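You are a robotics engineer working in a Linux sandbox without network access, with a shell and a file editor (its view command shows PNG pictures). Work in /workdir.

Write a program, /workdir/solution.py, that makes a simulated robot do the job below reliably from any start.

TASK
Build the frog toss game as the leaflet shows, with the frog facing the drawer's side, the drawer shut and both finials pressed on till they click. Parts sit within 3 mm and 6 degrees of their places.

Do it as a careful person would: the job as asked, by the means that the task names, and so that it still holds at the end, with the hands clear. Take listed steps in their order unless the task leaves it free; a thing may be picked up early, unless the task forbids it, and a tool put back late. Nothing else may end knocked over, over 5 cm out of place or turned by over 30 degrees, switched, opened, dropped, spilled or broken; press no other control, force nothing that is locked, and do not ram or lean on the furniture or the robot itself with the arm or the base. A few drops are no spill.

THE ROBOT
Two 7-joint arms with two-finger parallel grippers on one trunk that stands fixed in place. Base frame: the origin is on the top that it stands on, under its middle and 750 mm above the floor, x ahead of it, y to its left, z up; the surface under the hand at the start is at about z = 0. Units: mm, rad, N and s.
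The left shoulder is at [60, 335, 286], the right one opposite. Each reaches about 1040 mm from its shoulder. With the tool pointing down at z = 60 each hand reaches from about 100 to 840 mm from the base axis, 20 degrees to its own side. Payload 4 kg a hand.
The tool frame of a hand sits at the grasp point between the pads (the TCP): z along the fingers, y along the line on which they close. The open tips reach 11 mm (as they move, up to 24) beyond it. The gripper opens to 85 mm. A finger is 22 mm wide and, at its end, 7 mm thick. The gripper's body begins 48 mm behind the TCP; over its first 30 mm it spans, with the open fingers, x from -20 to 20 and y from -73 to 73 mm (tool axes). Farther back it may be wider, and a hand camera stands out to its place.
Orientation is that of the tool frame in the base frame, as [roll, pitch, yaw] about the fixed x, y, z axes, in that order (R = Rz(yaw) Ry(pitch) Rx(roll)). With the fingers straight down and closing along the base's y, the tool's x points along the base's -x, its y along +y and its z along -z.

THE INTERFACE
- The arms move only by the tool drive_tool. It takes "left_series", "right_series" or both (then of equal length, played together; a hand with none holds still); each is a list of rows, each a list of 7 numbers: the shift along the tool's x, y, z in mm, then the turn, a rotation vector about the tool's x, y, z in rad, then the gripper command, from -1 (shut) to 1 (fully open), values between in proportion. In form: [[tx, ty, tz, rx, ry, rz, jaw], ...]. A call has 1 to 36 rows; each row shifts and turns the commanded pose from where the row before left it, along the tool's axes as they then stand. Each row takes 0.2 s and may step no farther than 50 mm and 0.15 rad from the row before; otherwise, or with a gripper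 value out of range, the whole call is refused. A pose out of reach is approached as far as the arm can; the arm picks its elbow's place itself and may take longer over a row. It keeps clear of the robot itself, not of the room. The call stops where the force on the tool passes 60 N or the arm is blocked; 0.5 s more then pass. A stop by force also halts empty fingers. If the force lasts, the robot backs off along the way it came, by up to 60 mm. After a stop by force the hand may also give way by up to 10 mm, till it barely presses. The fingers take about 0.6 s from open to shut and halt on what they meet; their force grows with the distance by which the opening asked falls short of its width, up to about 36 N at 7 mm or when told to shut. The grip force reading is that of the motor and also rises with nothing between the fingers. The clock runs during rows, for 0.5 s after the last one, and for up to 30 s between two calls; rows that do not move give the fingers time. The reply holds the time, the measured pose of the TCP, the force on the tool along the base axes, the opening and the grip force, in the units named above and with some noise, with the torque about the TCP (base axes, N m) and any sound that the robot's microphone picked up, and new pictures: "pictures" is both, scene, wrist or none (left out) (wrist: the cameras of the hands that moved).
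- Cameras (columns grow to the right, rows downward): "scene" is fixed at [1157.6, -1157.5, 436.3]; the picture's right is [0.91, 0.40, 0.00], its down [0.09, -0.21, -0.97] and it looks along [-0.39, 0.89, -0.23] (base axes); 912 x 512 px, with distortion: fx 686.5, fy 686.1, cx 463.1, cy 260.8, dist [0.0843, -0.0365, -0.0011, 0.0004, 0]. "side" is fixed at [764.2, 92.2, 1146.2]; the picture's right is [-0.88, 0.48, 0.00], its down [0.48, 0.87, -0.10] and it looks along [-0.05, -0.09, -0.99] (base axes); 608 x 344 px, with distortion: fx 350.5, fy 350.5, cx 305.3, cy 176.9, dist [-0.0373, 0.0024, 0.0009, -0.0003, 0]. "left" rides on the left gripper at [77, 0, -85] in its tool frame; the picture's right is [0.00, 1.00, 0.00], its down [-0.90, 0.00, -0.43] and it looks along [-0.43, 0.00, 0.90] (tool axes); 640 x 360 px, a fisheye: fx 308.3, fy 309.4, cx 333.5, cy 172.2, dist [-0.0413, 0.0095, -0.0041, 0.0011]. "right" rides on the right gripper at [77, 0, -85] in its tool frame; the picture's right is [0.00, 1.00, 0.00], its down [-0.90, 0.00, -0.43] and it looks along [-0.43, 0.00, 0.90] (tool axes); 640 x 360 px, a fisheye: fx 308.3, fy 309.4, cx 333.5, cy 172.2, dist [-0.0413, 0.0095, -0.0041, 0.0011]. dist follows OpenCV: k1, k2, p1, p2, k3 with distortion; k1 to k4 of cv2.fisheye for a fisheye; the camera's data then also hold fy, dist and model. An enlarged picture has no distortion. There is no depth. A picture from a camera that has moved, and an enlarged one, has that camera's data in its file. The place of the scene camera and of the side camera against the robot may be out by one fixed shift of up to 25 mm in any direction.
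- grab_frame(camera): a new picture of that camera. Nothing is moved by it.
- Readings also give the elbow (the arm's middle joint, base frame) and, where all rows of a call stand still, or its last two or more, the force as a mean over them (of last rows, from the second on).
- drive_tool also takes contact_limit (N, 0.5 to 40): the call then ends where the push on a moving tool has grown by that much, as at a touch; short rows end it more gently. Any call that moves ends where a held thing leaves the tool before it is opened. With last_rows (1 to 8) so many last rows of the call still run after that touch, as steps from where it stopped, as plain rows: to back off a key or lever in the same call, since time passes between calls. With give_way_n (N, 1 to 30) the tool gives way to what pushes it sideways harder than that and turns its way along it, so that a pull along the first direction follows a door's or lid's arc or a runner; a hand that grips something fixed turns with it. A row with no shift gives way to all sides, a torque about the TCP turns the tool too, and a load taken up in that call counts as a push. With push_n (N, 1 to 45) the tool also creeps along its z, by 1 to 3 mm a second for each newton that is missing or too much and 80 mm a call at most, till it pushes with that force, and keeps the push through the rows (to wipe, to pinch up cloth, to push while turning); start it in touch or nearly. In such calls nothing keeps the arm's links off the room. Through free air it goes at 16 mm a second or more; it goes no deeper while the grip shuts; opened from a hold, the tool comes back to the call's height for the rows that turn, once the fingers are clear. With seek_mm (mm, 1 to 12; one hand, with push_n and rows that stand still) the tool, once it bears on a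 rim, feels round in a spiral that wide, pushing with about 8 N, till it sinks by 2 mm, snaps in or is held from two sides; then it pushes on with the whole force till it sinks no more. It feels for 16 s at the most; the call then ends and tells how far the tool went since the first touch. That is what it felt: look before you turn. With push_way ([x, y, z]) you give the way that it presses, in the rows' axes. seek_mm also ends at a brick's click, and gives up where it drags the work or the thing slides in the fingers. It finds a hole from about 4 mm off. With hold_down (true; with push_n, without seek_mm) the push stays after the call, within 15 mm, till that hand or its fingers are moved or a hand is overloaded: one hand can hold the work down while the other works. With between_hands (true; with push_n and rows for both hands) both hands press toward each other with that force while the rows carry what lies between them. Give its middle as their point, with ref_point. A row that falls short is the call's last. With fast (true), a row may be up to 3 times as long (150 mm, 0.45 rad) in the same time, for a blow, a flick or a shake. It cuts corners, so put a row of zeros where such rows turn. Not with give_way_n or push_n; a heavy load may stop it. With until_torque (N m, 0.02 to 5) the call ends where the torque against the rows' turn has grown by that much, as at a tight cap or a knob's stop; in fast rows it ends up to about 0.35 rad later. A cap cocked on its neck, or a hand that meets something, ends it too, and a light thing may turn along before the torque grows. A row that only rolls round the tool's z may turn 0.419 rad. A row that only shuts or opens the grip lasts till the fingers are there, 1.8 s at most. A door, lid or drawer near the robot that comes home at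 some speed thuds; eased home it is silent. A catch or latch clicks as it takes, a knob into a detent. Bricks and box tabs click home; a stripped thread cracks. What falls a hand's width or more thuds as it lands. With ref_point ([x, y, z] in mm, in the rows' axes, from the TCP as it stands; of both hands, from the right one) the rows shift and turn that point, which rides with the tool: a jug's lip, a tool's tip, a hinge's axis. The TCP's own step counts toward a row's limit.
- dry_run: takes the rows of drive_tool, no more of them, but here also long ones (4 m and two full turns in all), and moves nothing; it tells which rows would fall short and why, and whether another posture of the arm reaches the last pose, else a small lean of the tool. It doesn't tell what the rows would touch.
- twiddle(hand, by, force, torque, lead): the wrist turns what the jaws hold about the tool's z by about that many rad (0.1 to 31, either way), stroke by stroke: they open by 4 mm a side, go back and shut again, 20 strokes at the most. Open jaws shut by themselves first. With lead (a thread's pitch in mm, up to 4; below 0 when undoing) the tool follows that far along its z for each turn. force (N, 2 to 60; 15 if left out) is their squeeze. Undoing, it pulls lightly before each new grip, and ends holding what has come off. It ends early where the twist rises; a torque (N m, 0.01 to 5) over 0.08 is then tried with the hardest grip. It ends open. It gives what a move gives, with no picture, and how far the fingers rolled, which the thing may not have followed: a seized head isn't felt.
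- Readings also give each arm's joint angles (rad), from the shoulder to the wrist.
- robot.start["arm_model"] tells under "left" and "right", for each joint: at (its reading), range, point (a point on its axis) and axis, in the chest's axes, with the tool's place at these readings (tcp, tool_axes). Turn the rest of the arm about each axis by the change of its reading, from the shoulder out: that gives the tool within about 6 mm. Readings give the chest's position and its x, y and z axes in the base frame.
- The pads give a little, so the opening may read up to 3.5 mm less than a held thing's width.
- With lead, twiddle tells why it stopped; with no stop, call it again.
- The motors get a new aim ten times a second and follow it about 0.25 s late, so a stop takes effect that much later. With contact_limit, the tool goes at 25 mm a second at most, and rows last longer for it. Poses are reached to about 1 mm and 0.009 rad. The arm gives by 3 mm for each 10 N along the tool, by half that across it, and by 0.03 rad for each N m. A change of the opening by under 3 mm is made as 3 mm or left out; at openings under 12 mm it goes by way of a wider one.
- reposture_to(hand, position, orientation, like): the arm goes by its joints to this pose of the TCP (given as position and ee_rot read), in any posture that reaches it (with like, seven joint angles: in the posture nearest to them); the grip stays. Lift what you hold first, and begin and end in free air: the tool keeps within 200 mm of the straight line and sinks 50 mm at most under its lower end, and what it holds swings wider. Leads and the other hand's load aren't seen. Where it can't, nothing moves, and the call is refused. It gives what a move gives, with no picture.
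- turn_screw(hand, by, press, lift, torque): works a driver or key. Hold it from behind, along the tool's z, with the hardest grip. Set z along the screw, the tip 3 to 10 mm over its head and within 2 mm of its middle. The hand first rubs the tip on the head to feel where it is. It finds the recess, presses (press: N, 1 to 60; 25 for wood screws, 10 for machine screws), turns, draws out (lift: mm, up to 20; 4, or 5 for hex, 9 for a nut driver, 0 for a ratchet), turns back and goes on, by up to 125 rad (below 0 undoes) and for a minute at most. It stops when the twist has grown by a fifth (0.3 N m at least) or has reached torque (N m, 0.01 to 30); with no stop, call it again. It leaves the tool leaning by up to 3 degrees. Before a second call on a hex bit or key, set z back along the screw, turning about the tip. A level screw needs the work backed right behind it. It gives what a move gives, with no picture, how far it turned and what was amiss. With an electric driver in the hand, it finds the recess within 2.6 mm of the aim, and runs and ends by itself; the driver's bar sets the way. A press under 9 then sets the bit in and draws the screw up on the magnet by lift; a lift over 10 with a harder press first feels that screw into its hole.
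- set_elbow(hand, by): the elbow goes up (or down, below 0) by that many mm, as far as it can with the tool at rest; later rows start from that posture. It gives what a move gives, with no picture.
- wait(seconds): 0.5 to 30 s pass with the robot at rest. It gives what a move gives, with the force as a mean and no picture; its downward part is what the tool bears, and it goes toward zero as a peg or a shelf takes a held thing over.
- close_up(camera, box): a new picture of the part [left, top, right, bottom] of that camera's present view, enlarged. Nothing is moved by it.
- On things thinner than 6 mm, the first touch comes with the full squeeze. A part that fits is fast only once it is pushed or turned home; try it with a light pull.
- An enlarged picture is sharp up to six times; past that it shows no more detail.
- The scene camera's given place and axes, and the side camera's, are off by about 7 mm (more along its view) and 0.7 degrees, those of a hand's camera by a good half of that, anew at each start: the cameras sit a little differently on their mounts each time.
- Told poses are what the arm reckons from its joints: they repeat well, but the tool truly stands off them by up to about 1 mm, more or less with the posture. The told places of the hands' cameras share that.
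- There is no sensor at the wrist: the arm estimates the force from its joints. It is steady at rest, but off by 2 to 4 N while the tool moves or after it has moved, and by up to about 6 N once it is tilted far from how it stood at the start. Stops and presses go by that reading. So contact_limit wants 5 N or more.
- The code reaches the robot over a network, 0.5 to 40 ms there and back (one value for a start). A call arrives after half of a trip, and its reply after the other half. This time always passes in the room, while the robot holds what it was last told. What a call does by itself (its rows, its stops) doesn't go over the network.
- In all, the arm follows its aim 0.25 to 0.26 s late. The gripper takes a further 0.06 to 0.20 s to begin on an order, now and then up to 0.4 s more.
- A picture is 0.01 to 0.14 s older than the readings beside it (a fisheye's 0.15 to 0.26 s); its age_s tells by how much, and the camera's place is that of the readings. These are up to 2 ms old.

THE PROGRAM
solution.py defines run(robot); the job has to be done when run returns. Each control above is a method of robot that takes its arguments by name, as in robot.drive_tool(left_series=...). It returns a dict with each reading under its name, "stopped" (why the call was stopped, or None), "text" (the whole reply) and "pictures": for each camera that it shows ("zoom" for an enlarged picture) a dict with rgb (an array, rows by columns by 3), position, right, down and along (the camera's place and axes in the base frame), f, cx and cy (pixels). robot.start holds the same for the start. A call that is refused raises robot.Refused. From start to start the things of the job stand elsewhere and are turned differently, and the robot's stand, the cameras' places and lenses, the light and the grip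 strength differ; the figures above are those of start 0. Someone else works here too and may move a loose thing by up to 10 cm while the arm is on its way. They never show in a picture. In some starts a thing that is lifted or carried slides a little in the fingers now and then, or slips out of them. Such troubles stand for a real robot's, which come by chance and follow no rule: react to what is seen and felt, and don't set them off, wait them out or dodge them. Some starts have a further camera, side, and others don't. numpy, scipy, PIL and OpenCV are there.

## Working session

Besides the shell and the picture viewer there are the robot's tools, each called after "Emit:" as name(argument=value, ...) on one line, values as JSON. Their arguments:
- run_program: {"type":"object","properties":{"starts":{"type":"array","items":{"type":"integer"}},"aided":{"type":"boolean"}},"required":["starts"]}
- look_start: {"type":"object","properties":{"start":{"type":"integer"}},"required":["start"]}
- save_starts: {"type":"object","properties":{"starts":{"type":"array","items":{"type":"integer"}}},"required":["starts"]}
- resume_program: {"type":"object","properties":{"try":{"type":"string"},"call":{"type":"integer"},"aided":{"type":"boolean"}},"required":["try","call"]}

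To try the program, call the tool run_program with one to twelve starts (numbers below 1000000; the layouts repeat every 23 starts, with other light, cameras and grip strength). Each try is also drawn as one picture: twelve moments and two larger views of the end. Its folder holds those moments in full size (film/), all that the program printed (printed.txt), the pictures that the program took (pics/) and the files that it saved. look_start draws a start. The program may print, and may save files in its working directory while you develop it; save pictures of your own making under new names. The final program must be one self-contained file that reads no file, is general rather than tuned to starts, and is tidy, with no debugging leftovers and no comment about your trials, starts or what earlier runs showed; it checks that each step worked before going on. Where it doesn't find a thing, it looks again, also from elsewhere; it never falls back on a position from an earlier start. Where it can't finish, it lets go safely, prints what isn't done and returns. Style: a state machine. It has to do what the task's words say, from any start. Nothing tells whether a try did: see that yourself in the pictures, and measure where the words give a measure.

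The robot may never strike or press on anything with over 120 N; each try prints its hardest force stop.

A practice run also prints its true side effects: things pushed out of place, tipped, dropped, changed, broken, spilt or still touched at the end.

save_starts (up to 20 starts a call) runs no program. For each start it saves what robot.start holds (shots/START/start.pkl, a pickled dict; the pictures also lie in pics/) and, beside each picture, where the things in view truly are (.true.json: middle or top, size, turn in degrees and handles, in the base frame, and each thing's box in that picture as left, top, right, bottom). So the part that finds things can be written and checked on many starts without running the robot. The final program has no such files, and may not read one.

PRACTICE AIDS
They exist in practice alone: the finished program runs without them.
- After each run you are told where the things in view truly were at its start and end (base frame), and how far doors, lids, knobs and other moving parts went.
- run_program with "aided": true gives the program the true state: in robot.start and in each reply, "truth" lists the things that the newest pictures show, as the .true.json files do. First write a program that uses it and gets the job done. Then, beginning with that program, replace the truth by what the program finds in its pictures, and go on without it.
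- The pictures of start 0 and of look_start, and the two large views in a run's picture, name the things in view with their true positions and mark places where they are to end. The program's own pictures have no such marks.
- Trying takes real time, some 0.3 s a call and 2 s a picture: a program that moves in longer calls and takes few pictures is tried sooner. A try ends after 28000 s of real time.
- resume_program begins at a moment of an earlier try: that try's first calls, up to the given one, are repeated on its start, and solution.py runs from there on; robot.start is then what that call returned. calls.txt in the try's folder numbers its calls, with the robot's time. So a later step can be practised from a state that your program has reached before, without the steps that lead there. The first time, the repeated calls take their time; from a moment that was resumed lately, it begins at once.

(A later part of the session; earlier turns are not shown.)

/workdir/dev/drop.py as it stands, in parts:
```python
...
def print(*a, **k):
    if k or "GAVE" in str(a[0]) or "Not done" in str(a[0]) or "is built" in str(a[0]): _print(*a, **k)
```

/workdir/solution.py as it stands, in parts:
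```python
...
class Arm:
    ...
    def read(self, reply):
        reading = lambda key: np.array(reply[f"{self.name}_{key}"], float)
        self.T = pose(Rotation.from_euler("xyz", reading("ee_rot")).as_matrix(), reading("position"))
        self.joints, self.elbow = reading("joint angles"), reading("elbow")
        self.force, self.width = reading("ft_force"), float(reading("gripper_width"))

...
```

```bash
cd /workdir; cat src/10_geometry.py src/20_shapes.py | sed '/# dev$/d'; sed -n 1,76p src/40_robot.py | sed '/# dev$/d'
```

```text
# --------------------------------------------------------------------------------------
# Geometry: poses are 4 x 4 matrices, shapes are unions of convex solids
# --------------------------------------------------------------------------------------

EX, EY, EZ = np.eye(3)


def unit(v):
    v = np.asarray(v, float)
    return v / (np.linalg.norm(v, axis=-1, keepdims=True) + 1e-12)


def pose(R=None, p=(0, 0, 0)):
    T = np.eye(4)
    if R is not None:
        T[:3, :3] = R
    T[:3, 3] = p
    return T


def shift(x=0.0, y=0.0, z=0.0):
    return pose(None, (x, y, z))


def rotation(vector):
    return cv2.Rodrigues(np.asarray(vector, float))[0]


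def turn(axis, degrees):
    return pose(rotation(unit(axis) * np.radians(degrees)))


def rotvec(R):
    return Rotation.from_matrix(R[:3, :3]).as_rotvec()


def inv(T):
    return pose(T[:3, :3].T, -T[:3, :3].T @ T[:3, 3])


def apply(T, points):
    return np.asarray(points, float) @ T[:3, :3].T + T[:3, 3]


def moved(T, vector):
    """The pose T, shifted along the base's axes."""
    return pose(T[:3, :3], T[:3, 3] + vector)


def heading(T):
    return np.degrees(np.arctan2(T[1, 0], T[0, 0]))


def angle(a, b):
    return np.degrees(np.arccos(np.clip(unit(a) @ unit(b), -1, 1)))


def apart(A, B):
    """Distance in mm and angle in degrees between two poses."""
    return np.linalg.norm(A[:3, 3] - B[:3, 3]), np.degrees(np.linalg.norm(rotvec(A[:3, :3].T @ B[:3, :3])))


def between(A, B, share):
    R = A[:3, :3] @ rotation(rotvec(A[:3, :3].T @ B[:3, :3]) * share)
    return pose(R, A[:3, 3] + (B[:3, 3] - A[:3, 3]) * share)


def aligning(a, b):
    """The smallest rotation that takes direction a to direction b."""
    axis = np.cross(unit(a), unit(b))
    if np.linalg.norm(axis) < 1e-6:
        axis = np.cross(a, EX if abs(unit(a)[0]) < 0.9 else EY)
    return turn(axis, angle(a, b))


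class Solid:
    """The convex hull of some points, painted in one colour."""

    def __init__(self, points, colour, smooth=False):
        self.points, self.colour = np.asarray(points, float), colour
        hull = ConvexHull(self.points)
        alike = np.abs(hull.equations[:, None] - hull.equations[None]).max(-1) < 1e-5
        first, face = np.unique(alike.argmax(1), return_inverse=True)
        self.normals, self.offsets = hull.equations[first, :3], -hull.equations[first, 3]
        edges = [(*np.delete(corners, k), face[i], face[j])
                 for i, corners in enumerate(hull.simplices)
                 for k, j in enumerate(hull.neighbors[i]) if i < j and face[i] != face[j]]
        self.edges = np.array(edges)
        bend = (self.normals[self.edges[:, 2]] * self.normals[self.edges[:, 3]]).sum(1)
        self.sharp = bend < (0.55 if smooth else 0.85)
        self.low, self.high = self.points.min(0), self.points.max(0)
        self.middle = (self.low + self.high) / 2
        self.radius = np.linalg.norm(self.points - self.middle, axis=1).max()


def corners(x, y, z):
    """Corners of a box; a single number stands for the range from minus to plus that number."""
    spans = [(-s, s) if np.isscalar(s) else s for s in (x, y, z)]
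    return np.array(list(itertools.product(*spans)), float)


def box(x, y, z, colour, at=np.eye(4)):
    return Solid(apply(at, corners(x, y, z)), colour)


def peg(x, y, bottom, top, chamfer, colour, at=np.eye(4)):
    """A box that tapers at its lower end."""
    inset, rise = chamfer
    tip = corners(x - inset, y - inset, (bottom, bottom))[::2]
    return Solid(apply(at, np.vstack([corners(x, y, (bottom + rise, top)), tip])), colour)


def lathe(profile, colour, at=np.eye(4), sides=24):
    """A solid of revolution about z; the profile lists (radius, height)."""
    a = np.arange(sides) * 2 * np.pi / sides
    rings = [np.c_[r * np.cos(a), r * np.sin(a), np.full(sides, z)] for r, z in profile]
    return Solid(apply(at, np.vstack(rings)), colour, smooth=True)


def ellipsoid(radii, colour, at=np.eye(4), count=70):
    k = np.arange(count) + 0.5
    z, a = 1 - 2 * k / count, k * np.pi * (3 - 5 ** 0.5)
    sphere = np.c_[np.sqrt(1 - z * z) * np.cos(a), np.sqrt(1 - z * z) * np.sin(a), z]
    return Solid(apply(at, sphere * radii * (1 + 2 / count)), colour, smooth=True)


class Shape:
    """A union of solids, with points along its edges for matching it to pictures."""

    def __init__(self, solids, spacing=1.2):
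        self.solids = solids
        self.vertices = np.vstack([s.points for s in solids])
        self.low, self.high = self.vertices.min(0), self.vertices.max(0)
        self.middle = (self.low + self.high) / 2
        self.radius = np.linalg.norm(self.vertices - self.middle, axis=1).max()
        self.middles = np.array([s.middle for s in solids])
        self.radii = np.array([s.radius for s in solids])
        starts = np.cumsum([0] + [len(s.points) for s in solids])
        ends = np.vstack([s.edges[:, :2] + k for s, k in zip(solids, starts)])
        faces = np.vstack([s.normals[s.edges[:, 2:]] for s in solids])
        sharp = np.concatenate([s.sharp for s in solids])
        length = np.linalg.norm(self.vertices[ends[:, 1]] - self.vertices[ends[:, 0]], axis=1)
        count = np.maximum(np.rint(length / spacing), np.where(sharp & (length > 5), 3, 1)).astype(int)
        edge = np.repeat(np.arange(len(ends)), count)
        self.share = np.concatenate([(np.arange(n) + 0.5) / n for n in count])[:, None]
        self.ends, self.faces, self.sharp = ends[edge], faces[edge], sharp[edge]
        a, b = self.vertices[self.ends[:, 0]], self.vertices[self.ends[:, 1]]
        self.marks, self.tangents = a + (b - a) * self.share, unit(b - a)

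    def clearance(self, points, reach=25.0):
        """Distance of points from the shape (a lower bound, negative inside), up to reach."""
        result = np.full(len(points), float(reach))
        low, high = points.min(0) - reach, points.max(0) + reach
        for s in self.solids:
            if (s.low > high).any() or (s.high < low).any():
                continue
            near = np.flatnonzero(((points > s.low - reach) & (points < s.high + reach)).all(1))
            if len(near):
                result[near] = np.minimum(result[near], (points[near] @ s.normals.T - s.offsets).max(1))
        return result

    def grid(self, spacing, margin=0.0):
        axes = [np.linspace(a - margin, b + margin, max(2, int((b - a + 2 * margin) / spacing) + 1))
                for a, b in zip(self.low, self.high)]
        return np.stack(np.meshgrid(*axes, indexing="ij"), -1).reshape(-1, 3)


class Body:
    """A shape at a pose."""

    def __init__(self, shape, T, name=""):
        self.shape, self.T, self.name = shape, T, name
        self.rests = []     # the ways up in which it has been put down

    @property
    def middle(self):
        return apply(self.T, self.shape.middle)

    @property
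    def vertices(self):
        return apply(self.T, self.shape.vertices)


def cast(origin, rays, bodies):
    """First hits of unit rays: distance, body number (-1 for none), colour and surface normal."""
    count = len(rays)
    distance, which = np.full(count, 1e5), np.full(count, -1)
    colour, normal = np.full(count, UNKNOWN), np.zeros((count, 3))
    for number, body in enumerate(bodies):
        shape, R = body.shape, body.T[:3, :3]
        to = body.middle - origin
        index = np.flatnonzero(to @ to - np.maximum(rays @ to, 0) ** 2 < shape.radius ** 2)
        if not len(index):
            continue
        start, local = (origin - body.T[:3, 3]) @ R, rays[index] @ R
        to = shape.middles - start
        passes = (to * to).sum(1)[:, None] - np.maximum(to @ local.T, 0) ** 2 < shape.radii[:, None] ** 2
        for k in np.flatnonzero(passes.any(1)):
            solid, near = shape.solids[k], np.flatnonzero(passes[k])
            slope = local[near] @ solid.normals.T
            slope[slope == 0] = 1e-12
            t = (solid.offsets - solid.normals @ start) / slope
            entering = np.where(slope < 0, t, -np.inf)
            face = entering.argmax(1)
            enter = entering[np.arange(len(near)), face]
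            hit = (enter > 0) & (enter < np.where(slope > 0, t, np.inf).min(1)) & (enter < distance[index[near]])
            rays_hit = index[near[hit]]
            distance[rays_hit], which[rays_hit], colour[rays_hit] = enter[hit], number, solid.colour
            normal[rays_hit] = solid.normals[face[hit]] @ R.T
    return distance, which, colour, normal


# --------------------------------------------------------------------------------------
# The kit. In the cabinet's frame the drawer's side is -y; a part's z points up when it is built in.
# --------------------------------------------------------------------------------------

DECK = 69.0           # height of the cabinet's top
SILL = 10.0           # height of the floor that the drawer runs on
TRAY = 8.0            # thickness of the two trays
BOARD = 6.0           # thickness of the boards
DRAWER_LEFT_OUT = 60.0    # the hand sets the drawer in this far from home, then pushes it shut
SIDES = (-1, 1)


def span(side, a, b):
    return sorted((side * a, side * b))


def mouth(x, y, half_x, half_y, z):
    """The dark patch that a square hole makes in a top face."""
    return box(half_x, half_y, (z - 0.3, z + 0.02), DARK, shift(x, y))


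def cabinet_shape():
    solids = [box(130, 95, (53, DECK), BLUE), box(130, 95, (3, SILL), WALNUT), box(130, (85, 95), (3, 53), WALNUT),
              mouth(0, 36, 12.4, 8.4, DECK), mouth(0, -40, 13.4, 14.4, DECK)]
    for s in SIDES:
        solids += [box(span(s, 101, 130), 95, (3, 53), WALNUT), box(span(s, 15, 20), (-48, -32), (DECK, 85.5), BRASS)]
        solids += [lathe([(12.5, DECK - 0.3), (12.5, DECK + 0.02)], DARK, shift(s * x, y), 20)
                   for x, y in ((64, -36), (68, 36))]
        for t in SIDES:
            solids += [mouth(116 * s, 81 * t, 6.4, 6.4, DECK), mouth(64 * s + 21 * t, -36, 3.4, 4.4, DECK),
                       box(span(s, 15, 20), span(t, 3.1, 8), (85, 96), BRASS, shift(0, -40))]
    return Shape(solids, 2.0)


def drawer_shape():
    """Origin: at the bottom of the front panel's inner face."""
    back = np.vstack([corners(100, (146, 148), (0, 40)), corners(97, (152, 152), (1.5, 38))[[0, 1, 4, 5]]])
    knob = shift(0, -8, 22) @ turn(EX, 90)
    solids = [box(105, (-8, 0), (0, 44), RED), box(100, (0, 148), (0, 4), WOOD), Solid(back, WOOD),
              lathe([(4.5, 0), (4.5, 13)], BRASS, knob, 12),
              lathe([(8.5, 12), (9.7, 13.5), (9.7, 21.5), (8, 23)], BRASS, knob, 16)]
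    for s in SIDES:
        solids += [box(span(s, 95.3, 100), (0, 146), (0, 40), WOOD), box(span(s, 31.2, 35), (0, 146), (0, 35), WOOD)]
    return Shape(solids, 2.5)


def frog_shape():
    """Origin: at the middle of the plate's underside; the frog faces -y."""
    solids = [box(23, 26, (0, 3), BRASS), peg(12, 8, -10, 0, (1.5, 2.5), BRASS)]
    for radii, y, z, pitch, colour in (((17.8, 22.6, 14.8), 3.1, 18.3, -25, BRASS), ((16.8, 17.3, 4.6), -14.5, 24.4, 8, BRASS),
                                       ((16.7, 17.5, 5.8), -11.1, 37.2, -38, BRASS), ((11.2, 8.7, 7), -14, 30.5, 0, DARK)):
        solids.append(ellipsoid(radii, colour, shift(0, y, z) @ turn(EX, pitch), 90))
    for radii, x, y, z in (((6.9, 13, 9), 16.1, 9.6, 10), ((3.8, 4.2, 9), 14.1, -14, 12.2),
                           ((5.6, 7, 1.9), 15, -18, 4.4), ((4.5, 4.5, 4.5), 10.2, -8, 43.1)):
        solids += [ellipsoid(radii, BRASS, shift(s * x, y, z), 40) for s in SIDES]
    return Shape(solids, 1.5)


def wheel_shape():
    """Origin: at the middle of the axle, which runs along x."""
    axle = lathe([(1.5, -26), (2.5, -25), (2.5, 25), (1.5, 26)], DARK, turn(EY, 90), 12)
    return Shape([axle, box(13.5, 16, 1.3, BRASS), box(13.5, 1.3, 16, BRASS)], 1.0)


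def bridge_shape():
    """Origin: midway between the soles of its legs."""
    solids = []
    for k in range(8):
        ring = [(r * np.cos(a), 12 + r * np.sin(a)) for r in (18.4, 25.5) for a in (k * np.pi / 8, (k + 1) * np.pi / 8)]
        solids.append(Solid([(x, y, z) for x, z in ring for y in (-6, 6)], BRASS))
    for s in SIDES:
        solids += [box(span(s, 18.4, 25.5), 6, (0, 12), BRASS), peg(3, 4, -9, 0, (0.8, 1.5), BRASS, shift(21 * s))]
    return Shape(solids, 1.0)


def post_shape(height, pin):
    """Origin: at the middle of its shoulder; its grooves open toward +x and +y."""
    z = (0, height)
    solids = [box((-11, 5), (-11, 5), z, RED), box(11, (-11, -3.5), z, RED), box((-11, -3.5), 11, z, RED),
              box((3.5, 11), (3.5, 11), z, RED), peg(6, 6, -15, 0, (1.4, 2.5), WOOD)]
    if pin:
        solids.append(lathe([(3, height), (3, height + 7), (2, height + 8)], WOOD, sides=14))
    return Shape(solids, 1.2)


def board_shape(length, height, other_height):
    """Origin: at the middle of its lower edge; its height at the -x end comes first."""
    half = length / 2
    outline = ((-half, 3), (half, 3), (-half, height), (half, other_height))
    points = [(x, y, z) for x, z in outline for y in (-3, 3)]
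    return Shape([Solid(np.vstack([points, corners(half - 1.5, 1.5, (0, 0))[::2]]), WHITE)], 2.0)


def finial_shape():
    """Origin: at the mouth of its bore."""
    return Shape([lathe([(10.6, 0), (10.6, 8), (9.6, 9)], BRASS), lathe([(3.2, -0.02), (3.2, 0.3)], DARK, sides=12),
                  lathe([(10.4, 8), (12, 13), (11.1, 18), (7.5, 22), (3.5, 24)], BRASS)], 1.0)


def brass_tray_shape():
    """Origin: on the table under the paddle wheel's cradle."""
    solids = [box((-160, 100), (-115, 205), (0, TRAY), BROWN), box(17.8, 14.5, (TRAY, 20.5), WOOD, shift(50, -65))]
    solids += [lathe([(2.6, TRAY), (2.6, 14), (1.6, 15)], WOOD, shift(x), 10) for x in (-80, -135)]
    for x in (-14, -56, -94, -136):
        solids += [box(8.9, 9.9, (TRAY, 20), WOOD, shift(x, -65)), mouth(x, -65, 3.8, 4.8, 20)]
    for s in SIDES:
        solids.append(box(span(s, 14.8, 24.5), 9.4, (TRAY, 27.8), WOOD))
        solids += [box(span(s, 14.8, 24.5), span(t, 3.2, 9.4), (27, 31.5), WOOD) for t in SIDES]
    return Shape(solids, 2.0)


def wood_tray_shape():
    """Origin: on the table under the third of the posts' sockets."""
    solids = [box((-225, 95), (-35, 220), (0, TRAY), BROWN)]
    for x in (-125, -65, 0, 65):
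        solids += [box(11.9, 11.9, (TRAY, 25), WOOD, shift(x)), mouth(x, 0, 6.8, 6.8, 25)]
    for k, x in enumerate((10, 10, -25, -25)):
        solids += [box(50, span(s, 3.5, 10.4), (TRAY, 19), WOOD, shift(x, 69 + 42 * k)) for s in SIDES]
    return Shape(solids, 2.0)


def leaflet_shape():
    """Origin: at the middle of its front edge; it leans back toward +y."""
    sheet = [(x, y, z) for x in (-210.5, 210.5) for y, z in ((0, 3.5), (3, 3.5), (150, 266), (153, 266), (153, 264))]
    prop = [(x, y, z) for x in (-120, 120) for y, z in ((4, 3), (151, 264), (153, 264), (190, 3))]
    return Shape([box(210.5, (0, 193), (0, 3.5), WHITE), Solid(sheet, UNKNOWN), Solid(prop, WHITE)], 5.0)


SHAPES = {"cabinet": cabinet_shape(), "drawer": drawer_shape(), "frog": frog_shape(), "wheel": wheel_shape(),
          "bridge": bridge_shape(), "tall post": post_shape(110, True), "short post": post_shape(45, False),
          "back board": board_shape(221, 106, 106), "front rail": board_shape(221, 30, 30),
          "side fence": board_shape(151, 100, 40), "finial": finial_shape(),
          "brass tray": brass_tray_shape(), "wood tray": wood_tray_shape(), "leaflet": leaflet_shape()}

# The parts, the largest of each colour first: colour, number, and the turns that leave the shape as it is
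NO_TURN, HALF_TURN = [np.eye(4)], [np.eye(4), turn(EZ, 180)]
KINDS = {"drawer": (WOOD, 1, NO_TURN), "back board": (WHITE, 1, NO_TURN), "side fence": (WHITE, 2, NO_TURN),
         "front rail": (WHITE, 1, HALF_TURN), "tall post": (RED, 2, NO_TURN), "short post": (RED, 2, NO_TURN),
         "frog": (BRASS, 1, NO_TURN),
         "wheel": (BRASS, 1, [A @ turn(EX, a) for A in HALF_TURN for a in (0, 90, 180, 270)]),
         "bridge": (BRASS, 2, HALF_TURN), "finial": (BRASS, 2, [turn(EZ, a) for a in range(0, 360, 15)])}

# What the trays' holders are made for, in the trays' frames
HOLDERS = {"brass tray": [("wheel", shift(0, 0, 30.3) @ turn(EX, 15)), ("frog", shift(50, -65, 20.5))]
           + [("bridge", shift(x, -65, 20)) for x in (-35, -115)] + [("finial", shift(x, 0, TRAY)) for x in (-80, -135)],
           "wood tray": [("tall post", shift(x, 0, 25) @ turn(EZ, 90)) for x in (0, 65)]
           + [("short post", shift(x, 0, 25) @ turn(EZ, 90)) for x in (-125, -65)]
           + [("side fence", shift(10, y, TRAY)) for y in (69, 111)]
           + [("front rail", shift(-25, 153, TRAY)), ("back board", shift(-25, 195, TRAY) @ turn(EZ, 180))]}
BOARDS = ("back board", "side fence", "front rail")
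SMALL_PARTS = ("short post", "frog", "bridge", "finial")

# How far a part may move once it is built in (mm, degrees), where that is more than a little
PLAY = {"wheel": ((0.8, 0.3, 0.3), (20, 0.4, 0.4)), "drawer": ((0.5, 3, 0.3), 0.4), "finial": ((0.4, 0.4, 1), (1, 1, 0.01)),
        "tall post": (0.3, (0.3, 0.3, 2)), "short post": (0.3, (0.3, 0.3, 2))}


class Step:
    """One part's place on the cabinet (or on the part of an earlier step), how far the hand puts it in, and which way.
    The gates are the depths at which an end of the part enters."""

    def __init__(self, name, place, stroke, way=-EZ, base=None, gates=(0,)):
        self.name, self.place, self.stroke, self.way, self.base, self.gates = name, place, stroke, way, base, gates
        self.turns = [A @ turn(EX, a) for A in HALF_TURN for a in range(0, 360, 10)] if name == "wheel" else KINDS[name][2]
        self.part, self.setbacks, self.regrasps = None, 0, 0
        self.done = self.clicked = self.doubted = False

    def takes(self, part, goal):
        """Whether the part is at its goal, but for the push that a drawer or a finial still needs."""
        offset = apply(inv(goal), part.T[:3, 3])
        outward = -offset @ self.way
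        offset += self.way * np.clip(outward, *{"drawer": (-60, 25), "finial": (0, 5)}.get(self.name, (0, 0)))
        if self.name in BOARDS:     # the grooves hide a board's ends, and hold it lengthwise
            offset[0] -= np.clip(offset[0], -5, 5)
        degrees = misfit(self.name, part.T, goal)[1]
        if self.name in ("wheel", "finial"):
            axis = 0 if self.name == "wheel" else 2
            degrees = min(angle(part.T[:3, axis], s * goal[:3, axis]) for s in (SIDES if axis == 0 else (1,)))
        return np.linalg.norm(offset) < 2.6 and degrees < (9 if self.name == "finial" else 5)


def leaflet_steps():
    steps = [Step("drawer", shift(0, -94.3, SILL), 152 - DRAWER_LEFT_OUT, EY), Step("frog", shift(0, 36, DECK), 10),
             Step("wheel", shift(0, -40, 88), 11)]
    steps += [Step("bridge", shift(64 * s, -36, DECK), 9) for s in SIDES]
    steps += [Step(name, shift(x, y, DECK) @ turn(EZ, degrees), 15) for name, x, y, degrees in (
        ("tall post", -116, 81, -90), ("tall post", 116, 81, 180), ("short post", -116, -81, 0), ("short post", 116, -81, 90))]
    steps += [Step("back board", shift(0, 81, DECK), 110), Step("front rail", shift(0, -81, DECK), 45)]
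    steps += [Step("side fence", shift(116 * s, 0, DECK) @ turn(EZ, -90), 110, gates=(0, 65)) for s in SIDES]
    return steps + [Step("finial", shift(z=110), 8, base=step) for step in steps if step.name == "tall post"]


def leading_corners(name):
    """Points just outside the end of a part that goes in first."""
    shape = SHAPES[name]
    if name == "drawer":
        return corners(100, (152, 152), (10, 40))
    lowest = shape.vertices[shape.vertices[:, 2] < shape.low[2] + 3]
    return corners(*np.abs(lowest[:, :2]).max(0), (shape.low[2], shape.low[2] + 10))


# --------------------------------------------------------------------------------------
# The robot
# --------------------------------------------------------------------------------------

UPPER_ARM, FOREARM, HAND = 420.8, 314.4, 309.5
DOWN = pose(np.diag([-1.0, 1.0, -1.0]))
OPEN = 85.0
ROW_MM, ROW_DEGREES = 48.0, 8.3
STANDOFF = 70.0     # the hand comes in straight from this far


def finger_tip(width):
    """How far the finger tips reach beyond the tool's centre at this opening."""
    return np.sqrt(57.5 ** 2 - (width / 2 - 5.5) ** 2) - 33


class Gripper:
    """The hand's shape at one opening, with fine and coarse sets of spheres that cover it."""

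    def __init__(self, width):
        inner, tip, knuckle = width / 2, finger_tip(width), -66 - 23 * width / OPEN

        def link(side, half_x, *joints):
            return Solid(np.vstack([corners(half_x, span(side, y - r, y + r), (z - r, z + r))
                                    for y, z, r in joints]), DARK)

        pads, links = [], []
        for s in SIDES:
            pads += [box(11, span(s, inner, inner + 7), (tip - 37.5, tip), DARK),
                     box(7.5, span(s, inner + 7, inner + 13.5), (tip - 42, tip - 6.5), DARK)]
            follower, coupler = (inner + 7.5, tip - 43.5, 5), (inner + 25.5, tip - 50, 5.5)
            links += [link(s, 14, follower, coupler), link(s, 14, coupler, (61, knuckle, 6)),
                      link(s, 14, (61, knuckle, 6), (30, -88, 6)), link(s, 19.5, follower, (13.2, -81, 5))]
        body = [Solid(np.vstack([corners(16, 20, (-52, -48)), corners(20, 43, (-101, -84))]), DARK),
                box((-56, -30), 13, (-122, -84), DARK), lathe([(38, -145), (38, -101)], DARK, sides=10),
                box((-46, 70), 46, (-162, -144), DARK), lathe([(48, -HAND - 45), (48, -162)], WHITE, sides=10)]
        camera = [box((64, 100), 14, (-116, -82), DARK), box((30, 80), 14, (-144, -105), DARK)]
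        self.shape, self.seen_from_own_camera = Shape(pads + links + body + camera, 1e3), Shape(pads + links, 1e3)
        self.fine = np.vstack([cover(pads, 4, 0), cover(links, 7, 2), cover(body[:4] + camera, 14, 5), wrist_spheres()])
        self.coarse = np.vstack([cover(pads + links, 24, 0), cover(body[:4] + camera, 30, 3), wrist_spheres()])


def cover(solids, spacing, radius):
    """Spheres (x, y, z, radius) along the edges of some solids."""
    points = [np.linspace(s.points[a], s.points[b], int(np.linalg.norm(s.points[a] - s.points[b]) / spacing) + 2)
              for s in solids for a, b in s.edges[:, :2]]
    points = np.vstack(points)
    points = points[np.unique(np.rint(points / (0.6 * spacing)), axis=0, return_index=True)[1]]
    return spheres_at(points, radius)


def wrist_spheres():
    return np.array([(0, 0, z, 56.0) for z in (-195, -235, -275, -HAND)])


@functools.lru_cache(maxsize=None)
def gripper(width):
    return Gripper(width)


def shoulder_of(side):
    return np.array([60.0, 330.0 * side, 286.0])


def wrist_of(T):
    return T[..., :3, 3] - HAND * T[..., :3, 2]


def overhead(side, x, y, z, degrees):
    """A pose of the left hand with the fingers straight down, or the right hand's mirror image of it."""
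    return moved(turn(EZ, degrees * side) @ DOWN, (x, y * side, z))


def posture(side, T, swivel=-12.0):
```

```bash
cd /workdir; grep -n "# dev$" src/70_scene.py src/40_robot.py src/60_grasps.py src/35_finding.py src/30_vision.py | cut -c1-170; grep -n '#\|"""' src/30_vision.py src/35_finding.py | grep -v "# dev" | cut -c1-190; grep -n "vantages(" src/*.py | cut -c1-170
```

```text
src/70_scene.py:204:        log("cabinet", show(cabinet.T), round(share, 2))  # dev
src/70_scene.py:222:            log("drawer", show(drawer.T), round(share, 2))  # dev
src/70_scene.py:237:            log(name, show(tray.T), round(share, 2))  # dev
src/70_scene.py:264:        log("calibrated", np.array(list(shares.values())), *[np.r_[arm.mount.T[:3, 3], np.degrees(rotvec(arm.mount.T))] for arm in self.arms])  # dev
src/70_scene.py:271:            log("confirm", part.name, np.array(apart(found.T, part.T)), round(share, 2))  # dev
src/70_scene.py:288:        log("lumps", [(l.colour, l.middle.round(), len(l.points)) for l in waiting])  # dev
src/70_scene.py:313:                log("identify", lump.middle.round(), len(views), name, len(guesses), round(share, 2), part and show(part.T))  # dev
src/70_scene.py:315:                    snap("found", views[:2], [part], self.scenery)  # dev
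src/70_scene.py:336:        log("look again", part.name, round(share, 2), found and np.array(apart(found.T, part.T)))  # dev
src/40_robot.py:200:        if "short" in reply["text"]: log("dry", reply["text"][:130])  # dev
src/40_robot.py:223:        log("resettle", self.name, (self.T - self.aim)[:3, 3], round(degrees, 2), "q", self.joints, "elbow", (self.elbow - posture(self.side, self.T)[
src/40_robot.py:240:            log("elbow raised", self.name, round(sunk), (self.elbow - posture(self.side, self.T, 0)[1]).round(), (self.T - self.aim)[:3, 3])  # dev
src/40_robot.py:292:        if picture["f"] < 250: log("WIDE zoom", frame, picture["f"])  # dev
src/60_grasps.py:192:    log("plan", best and (best.arm.name, best.part.name, best.point, best.width, best.opening, best.release, "lean", round(angle((best.part.T @ best.
src/35_finding.py:286:    log("grooves", votes)  # dev
src/30_vision.py:3:# --------------------------------------------------------------------------------------
src/30_vision.py:4:# Pictures, and the matching of shapes to their edges
src/30_vision.py:5:# --------------------------------------------------------------------------------------
src/30_vision.py:12:    """For 64 levels of red, green and blue: how well they match each colour. 0.5 is "may be"."""
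src/30_vision.py:32:CONFUSABLE = np.eye(10, dtype=bool)     # [a, b]: a thing of colour b may look like colour a
src/30_vision.py:45:    """The projection of a camera or of an enlarged picture."""
src/30_vision.py:81:    """A pose that a fit may adjust: along and about its own axes, within the given spreads."""
src/30_vision.py:100:    """Multiplies a chain of joints and fixed poses; also gives each joint's own pose in the base frame."""
src/30_vision.py:110:    """A picture, the chain of poses that leads to its camera, and the robot's own parts in it."""
src/30_vision.py:132:    """The edges of a body that one view should show, and where the picture has edges near them."""
src/30_vision.py:173:        """Finds the three best edges on a line across each point."""
src/30_vision.py:194:        """For each place on the lines: whether the colours on its two sides are as expected."""
src/30_vision.py:204:        """For each point: its place in the base frame, how far it is off its edge, and a weight."""
src/30_vision.py:216:    """Rows and right-hand side of the least-squares step for the joints."""
src/30_vision.py:238:    """Adjusts the joints till the targets' edges lie on those in the pictures.
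src/30_vision.py:242:    """
src/35_finding.py:3:# --------------------------------------------------------------------------------------
src/35_finding.py:4:# Finding things: the large ones in views from above, the small ones as lumps of their colour
src/35_finding.py:5:# --------------------------------------------------------------------------------------
src/35_finding.py:12:    """What one view shows of the known bodies, worked out on a coarse grid of its pixels."""
src/35_finding.py:26:        """For each point: whether the view shows it, how well it matches the colour (if lenient, it or
src/35_finding.py:27:        what is right beside it), and whether what lies behind it might look the same."""
src/35_finding.py:42:    """A chart of how well the level z matches the colour, as a mean over the views."""
src/35_finding.py:52:    """The best poses of a pattern. A layer is a chart and rectangles (x, y, weight), the later over the earlier."""
src/35_finding.py:75:    """A chain for the pose T that may shift along the outer frame's axes and turn about the pivot."""
src/35_finding.py:80:    """The best fit of a shape from several first guesses: its body, and the share of its edges found."""
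src/35_finding.py:94:    """The cabinet. Matching it in all the views also tells how the cameras sit on their mounts."""
src/35_finding.py:107:    """The table's top: the rectangle round the large green regions of a chart."""
src/35_finding.py:116:    """Whether points lie over the table or the cabinet, at least this far from its edge."""
src/35_finding.py:121:    """A chart that is low where something covers the table."""
src/35_finding.py:139:    """The drawer after a fall from the pose T. At each spot below, it is tried with the tilt that lets it lie lowest."""
src/35_finding.py:155:    """A tray, by its outline and its holders."""
src/35_finding.py:167:    """For points in space: how well the views agree that something of this colour is there (0 to 1).
src/35_finding.py:168:    A match in front of something that looks alike counts only by the share trust."""
src/35_finding.py:187:    """Something of one colour whose kind and pose aren't known yet."""
src/35_finding.py:201:    """Lumps of a colour over the table within a box, the largest first."""
src/35_finding.py:213:    """Rotations spread evenly over all there are."""
src/35_finding.py:220:    """Some of the points, each as far as can be from those before it."""
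src/35_finding.py:230:    """Points on the part's surface where it has its main colour."""
src/35_finding.py:237:    """How far two poses of a part are apart (mm, degrees), given that some turns don't change it."""
src/35_finding.py:243:    """The poses that a part may have without having left its place."""
src/35_finding.py:248:    """The poses in which a part has much the same outline as in this one."""
src/35_finding.py:255:    """How much red the views show on the back board at T, where its letters should reach up to."""
src/35_finding.py:265:    """For each of a post's faces (+x, +y, -x, -y): how clearly the views show a groove (over 0) or none (under 0)."""
src/35_finding.py:282:    """How well the views bear out a part's pose and, for a post, the three further quarter turns about its axis."""
src/35_finding.py:291:    """A part's pose, turned so that a post's grooves and the back board's letters lie where the views show them."""
src/35_finding.py:299:    """The space round a lump that its colour may fill, as far as the views can tell."""
src/35_finding.py:315:        """The poses in which the part fits in best."""
src/35_finding.py:342:    """The poses of a board that lies in the plane of a lump and covers the most of it."""
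src/35_finding.py:353:    """The share of its edges by which a part is known. The frog's rounded shape is only roughly described."""
src/35_finding.py:358:    """The best fit of a part among several poses that are right to within a few mm."""
src/50_space.py:120:    def vantages(self, point, distances, elevations, near=None):
src/70_scene.py:128:        poses, sights, seconds = space.vantages(points.mean(0), distances, elevations)
```

```bash
cd /workdir; grep -n "\.grid(" src/*.py dev/*.py | cut -c1-120 | head; sed -n 233,239p src/70_scene.py; cat > /tmp/m.py <<'E'
import ast, collections
tree = ast.parse(open('/workdir/solution.py').read())
attrs = collections.Counter(n.attr for n in ast.walk(tree) if isinstance(n, ast.Attribute) and isinstance(n.ctx, ast.Load))
for c in tree.body:
    if isinstance(c, ast.ClassDef):
        for f in c.body:
            if isinstance(f, ast.FunctionDef) and not attrs[f.name] and not f.name.startswith('__'): print('method', c.name, f.name)
for n in ast.walk(tree):
    if isinstance(n, ast.Attribute) and isinstance(n.ctx, ast.Store) and not attrs[n.attr]: print('attr', n.attr, n.lineno)
# defaults never overridden
calls = collections.defaultdict(list)
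for n in ast.walk(tree):
    if isinstance(n, ast.Call):
        name = n.func.attr if isinstance(n.func, ast.Attribute) else getattr(n.func, 'id', None)
        calls[name].append((99 if any(isinstance(a, ast.Starred) for a in n.args) else len(n.args), {k.arg for k in n.keywords}))
def check(f, name, method):
    args = [a.arg for a in f.args.args][method:]
    for i, a in enumerate(args):
        if i >= len(args) - len(f.args.defaults) and not any(n > i or a in k or None in k for n, k in calls[name]): print('default never given', name, a)
for c in tree.body:
    if isinstance(c, ast.FunctionDef): check(c, c.name, 0)
    if isinstance(c, ast.ClassDef):
        for f in c.body:
            if isinstance(f, ast.FunctionDef): check(f, c.name if f.name == '__init__' else f.name, 1)
E
python3 /tmp/m.py
```

```text
        backdrops = [Backdrop(view, self.things) for view in views]
        green = bare_table(backdrops, self.table)
        for name in HOLDERS:
            tray, share = find_tray(views, backdrops, name, green, self.scenery)
            log(name, show(tray.T), round(share, 2))  # dev
            self.fixtures.append(tray)
        backdrops = [Backdrop(view, self.things) for view in views]
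method Shape grid
attr index 593
attr force 1207
default never given grid margin
default never given sample image
default never given find_lumps spacing
default never given vantages near
```

```bash
cd /workdir; sed -n '586,596p' solution.py; grep -n "def sample" -A5 src/30_vision.py; grep -n "def find_lumps" -A11 src/35_finding.py; grep -n "\.index\b" dev/*.py src/*.py | cut -c1-140 | head -5; cat dev/ed.py
```

```text
                               | (np.abs(distance[1] - distance[2]) > 6 + 8 * pixel))
        covered = (~own & (distance[1:] < depth - 1)).any(0)
        wanted = outline | (crease & ((colour[1] != colour[2]) | (not outline_only)))
        keep = np.flatnonzero(upright & wanted & ~covered & (distance[0] > depth - 0.6))
        keep = keep[np.linspace(0, len(keep) - 1, min(len(keep), most)).astype(int)]
        if len(keep) < 4:
            return
        self.count, self.index, self.marks = len(keep), index[keep], shape.marks[index[keep]]
        self.depth, self.pixel, self.colours = depth[keep], pixel[keep], colour[1:, keep]
        self.own, self.across = own[:, keep], across[keep] @ camera[:3, :3]
        self.search(to[keep] @ camera[:3, :3], along[keep] @ camera[:3, :3], reach)
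124:    def sample(self, pixels, image=None):
125-        image = self.smooth if image is None else image
126-        grid = pixels.reshape(len(pixels), -1, 2).astype(np.float32)
127-        values = cv2.remap(image, grid, None, cv2.INTER_LINEAR, borderMode=cv2.BORDER_REPLICATE)
128-        return values.reshape(pixels.shape[:-1] + image.shape[2:]).astype(np.float32)
129-
200:def find_lumps(backdrops, colour, bodies, table, low, high, spacing=4.0):
201-    """Lumps of a colour over the table within a box, the largest first."""
202-    points = lattice(low, high, spacing)
203-    over = within(table, points, -10)
204-    filled = np.zeros(over.shape, bool)
205-    filled[over] = coloured_space(backdrops, points[over], colour, bodies, 0.0) > 0.6
206-    labels, _ = ndimage.label(ndimage.binary_dilation(filled), np.ones((3, 3, 3)))
207-    groups = [points[where][filled[where] & (labels[where] == k + 1)] for k, where in enumerate(ndimage.find_objects(labels))]
208-    groups.sort(key=len, reverse=True)
209-    return [Lump(group, colour) for group in groups if len(group) * spacing ** 3 > (12000 if colour == WHITE else 900)]
210-
211-
dev/dv.py:55:            s=bodies[k].shape; en=s.ends[e.index]; sh=s.share[e.index]
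dev/ed.py:7:    s=open(f).read(); i=s.index(start); j=s.index(end,i+1) if end else len(s); open(f,'w').write(s[:i]+new+s[j:])
src/30_vision.py:167:        self.count, self.index, self.marks = len(keep), index[keep], shape.marks[index[keep]]
def sub(f,a,b,n=1):
    f=f if '/' in f else __import__('glob').glob(f'/workdir/src/{f}*')[0]
    s=open(f).read(); assert s.count(a)>=1,(f,a[:80]); assert n==0 or s.count(a)==1,('many',f,a[:80]); open(f,'w').write(s.replace(a,b))
def cut(f,start,end,new):
    """replaces from start up to (not including) end"""
    f=f if '/' in f else __import__('glob').glob(f'/workdir/src/{f}*')[0]
    s=open(f).read(); i=s.index(start); j=s.index(end,i+1) if end else len(s); open(f,'w').write(s[:i]+new+s[j:])
```

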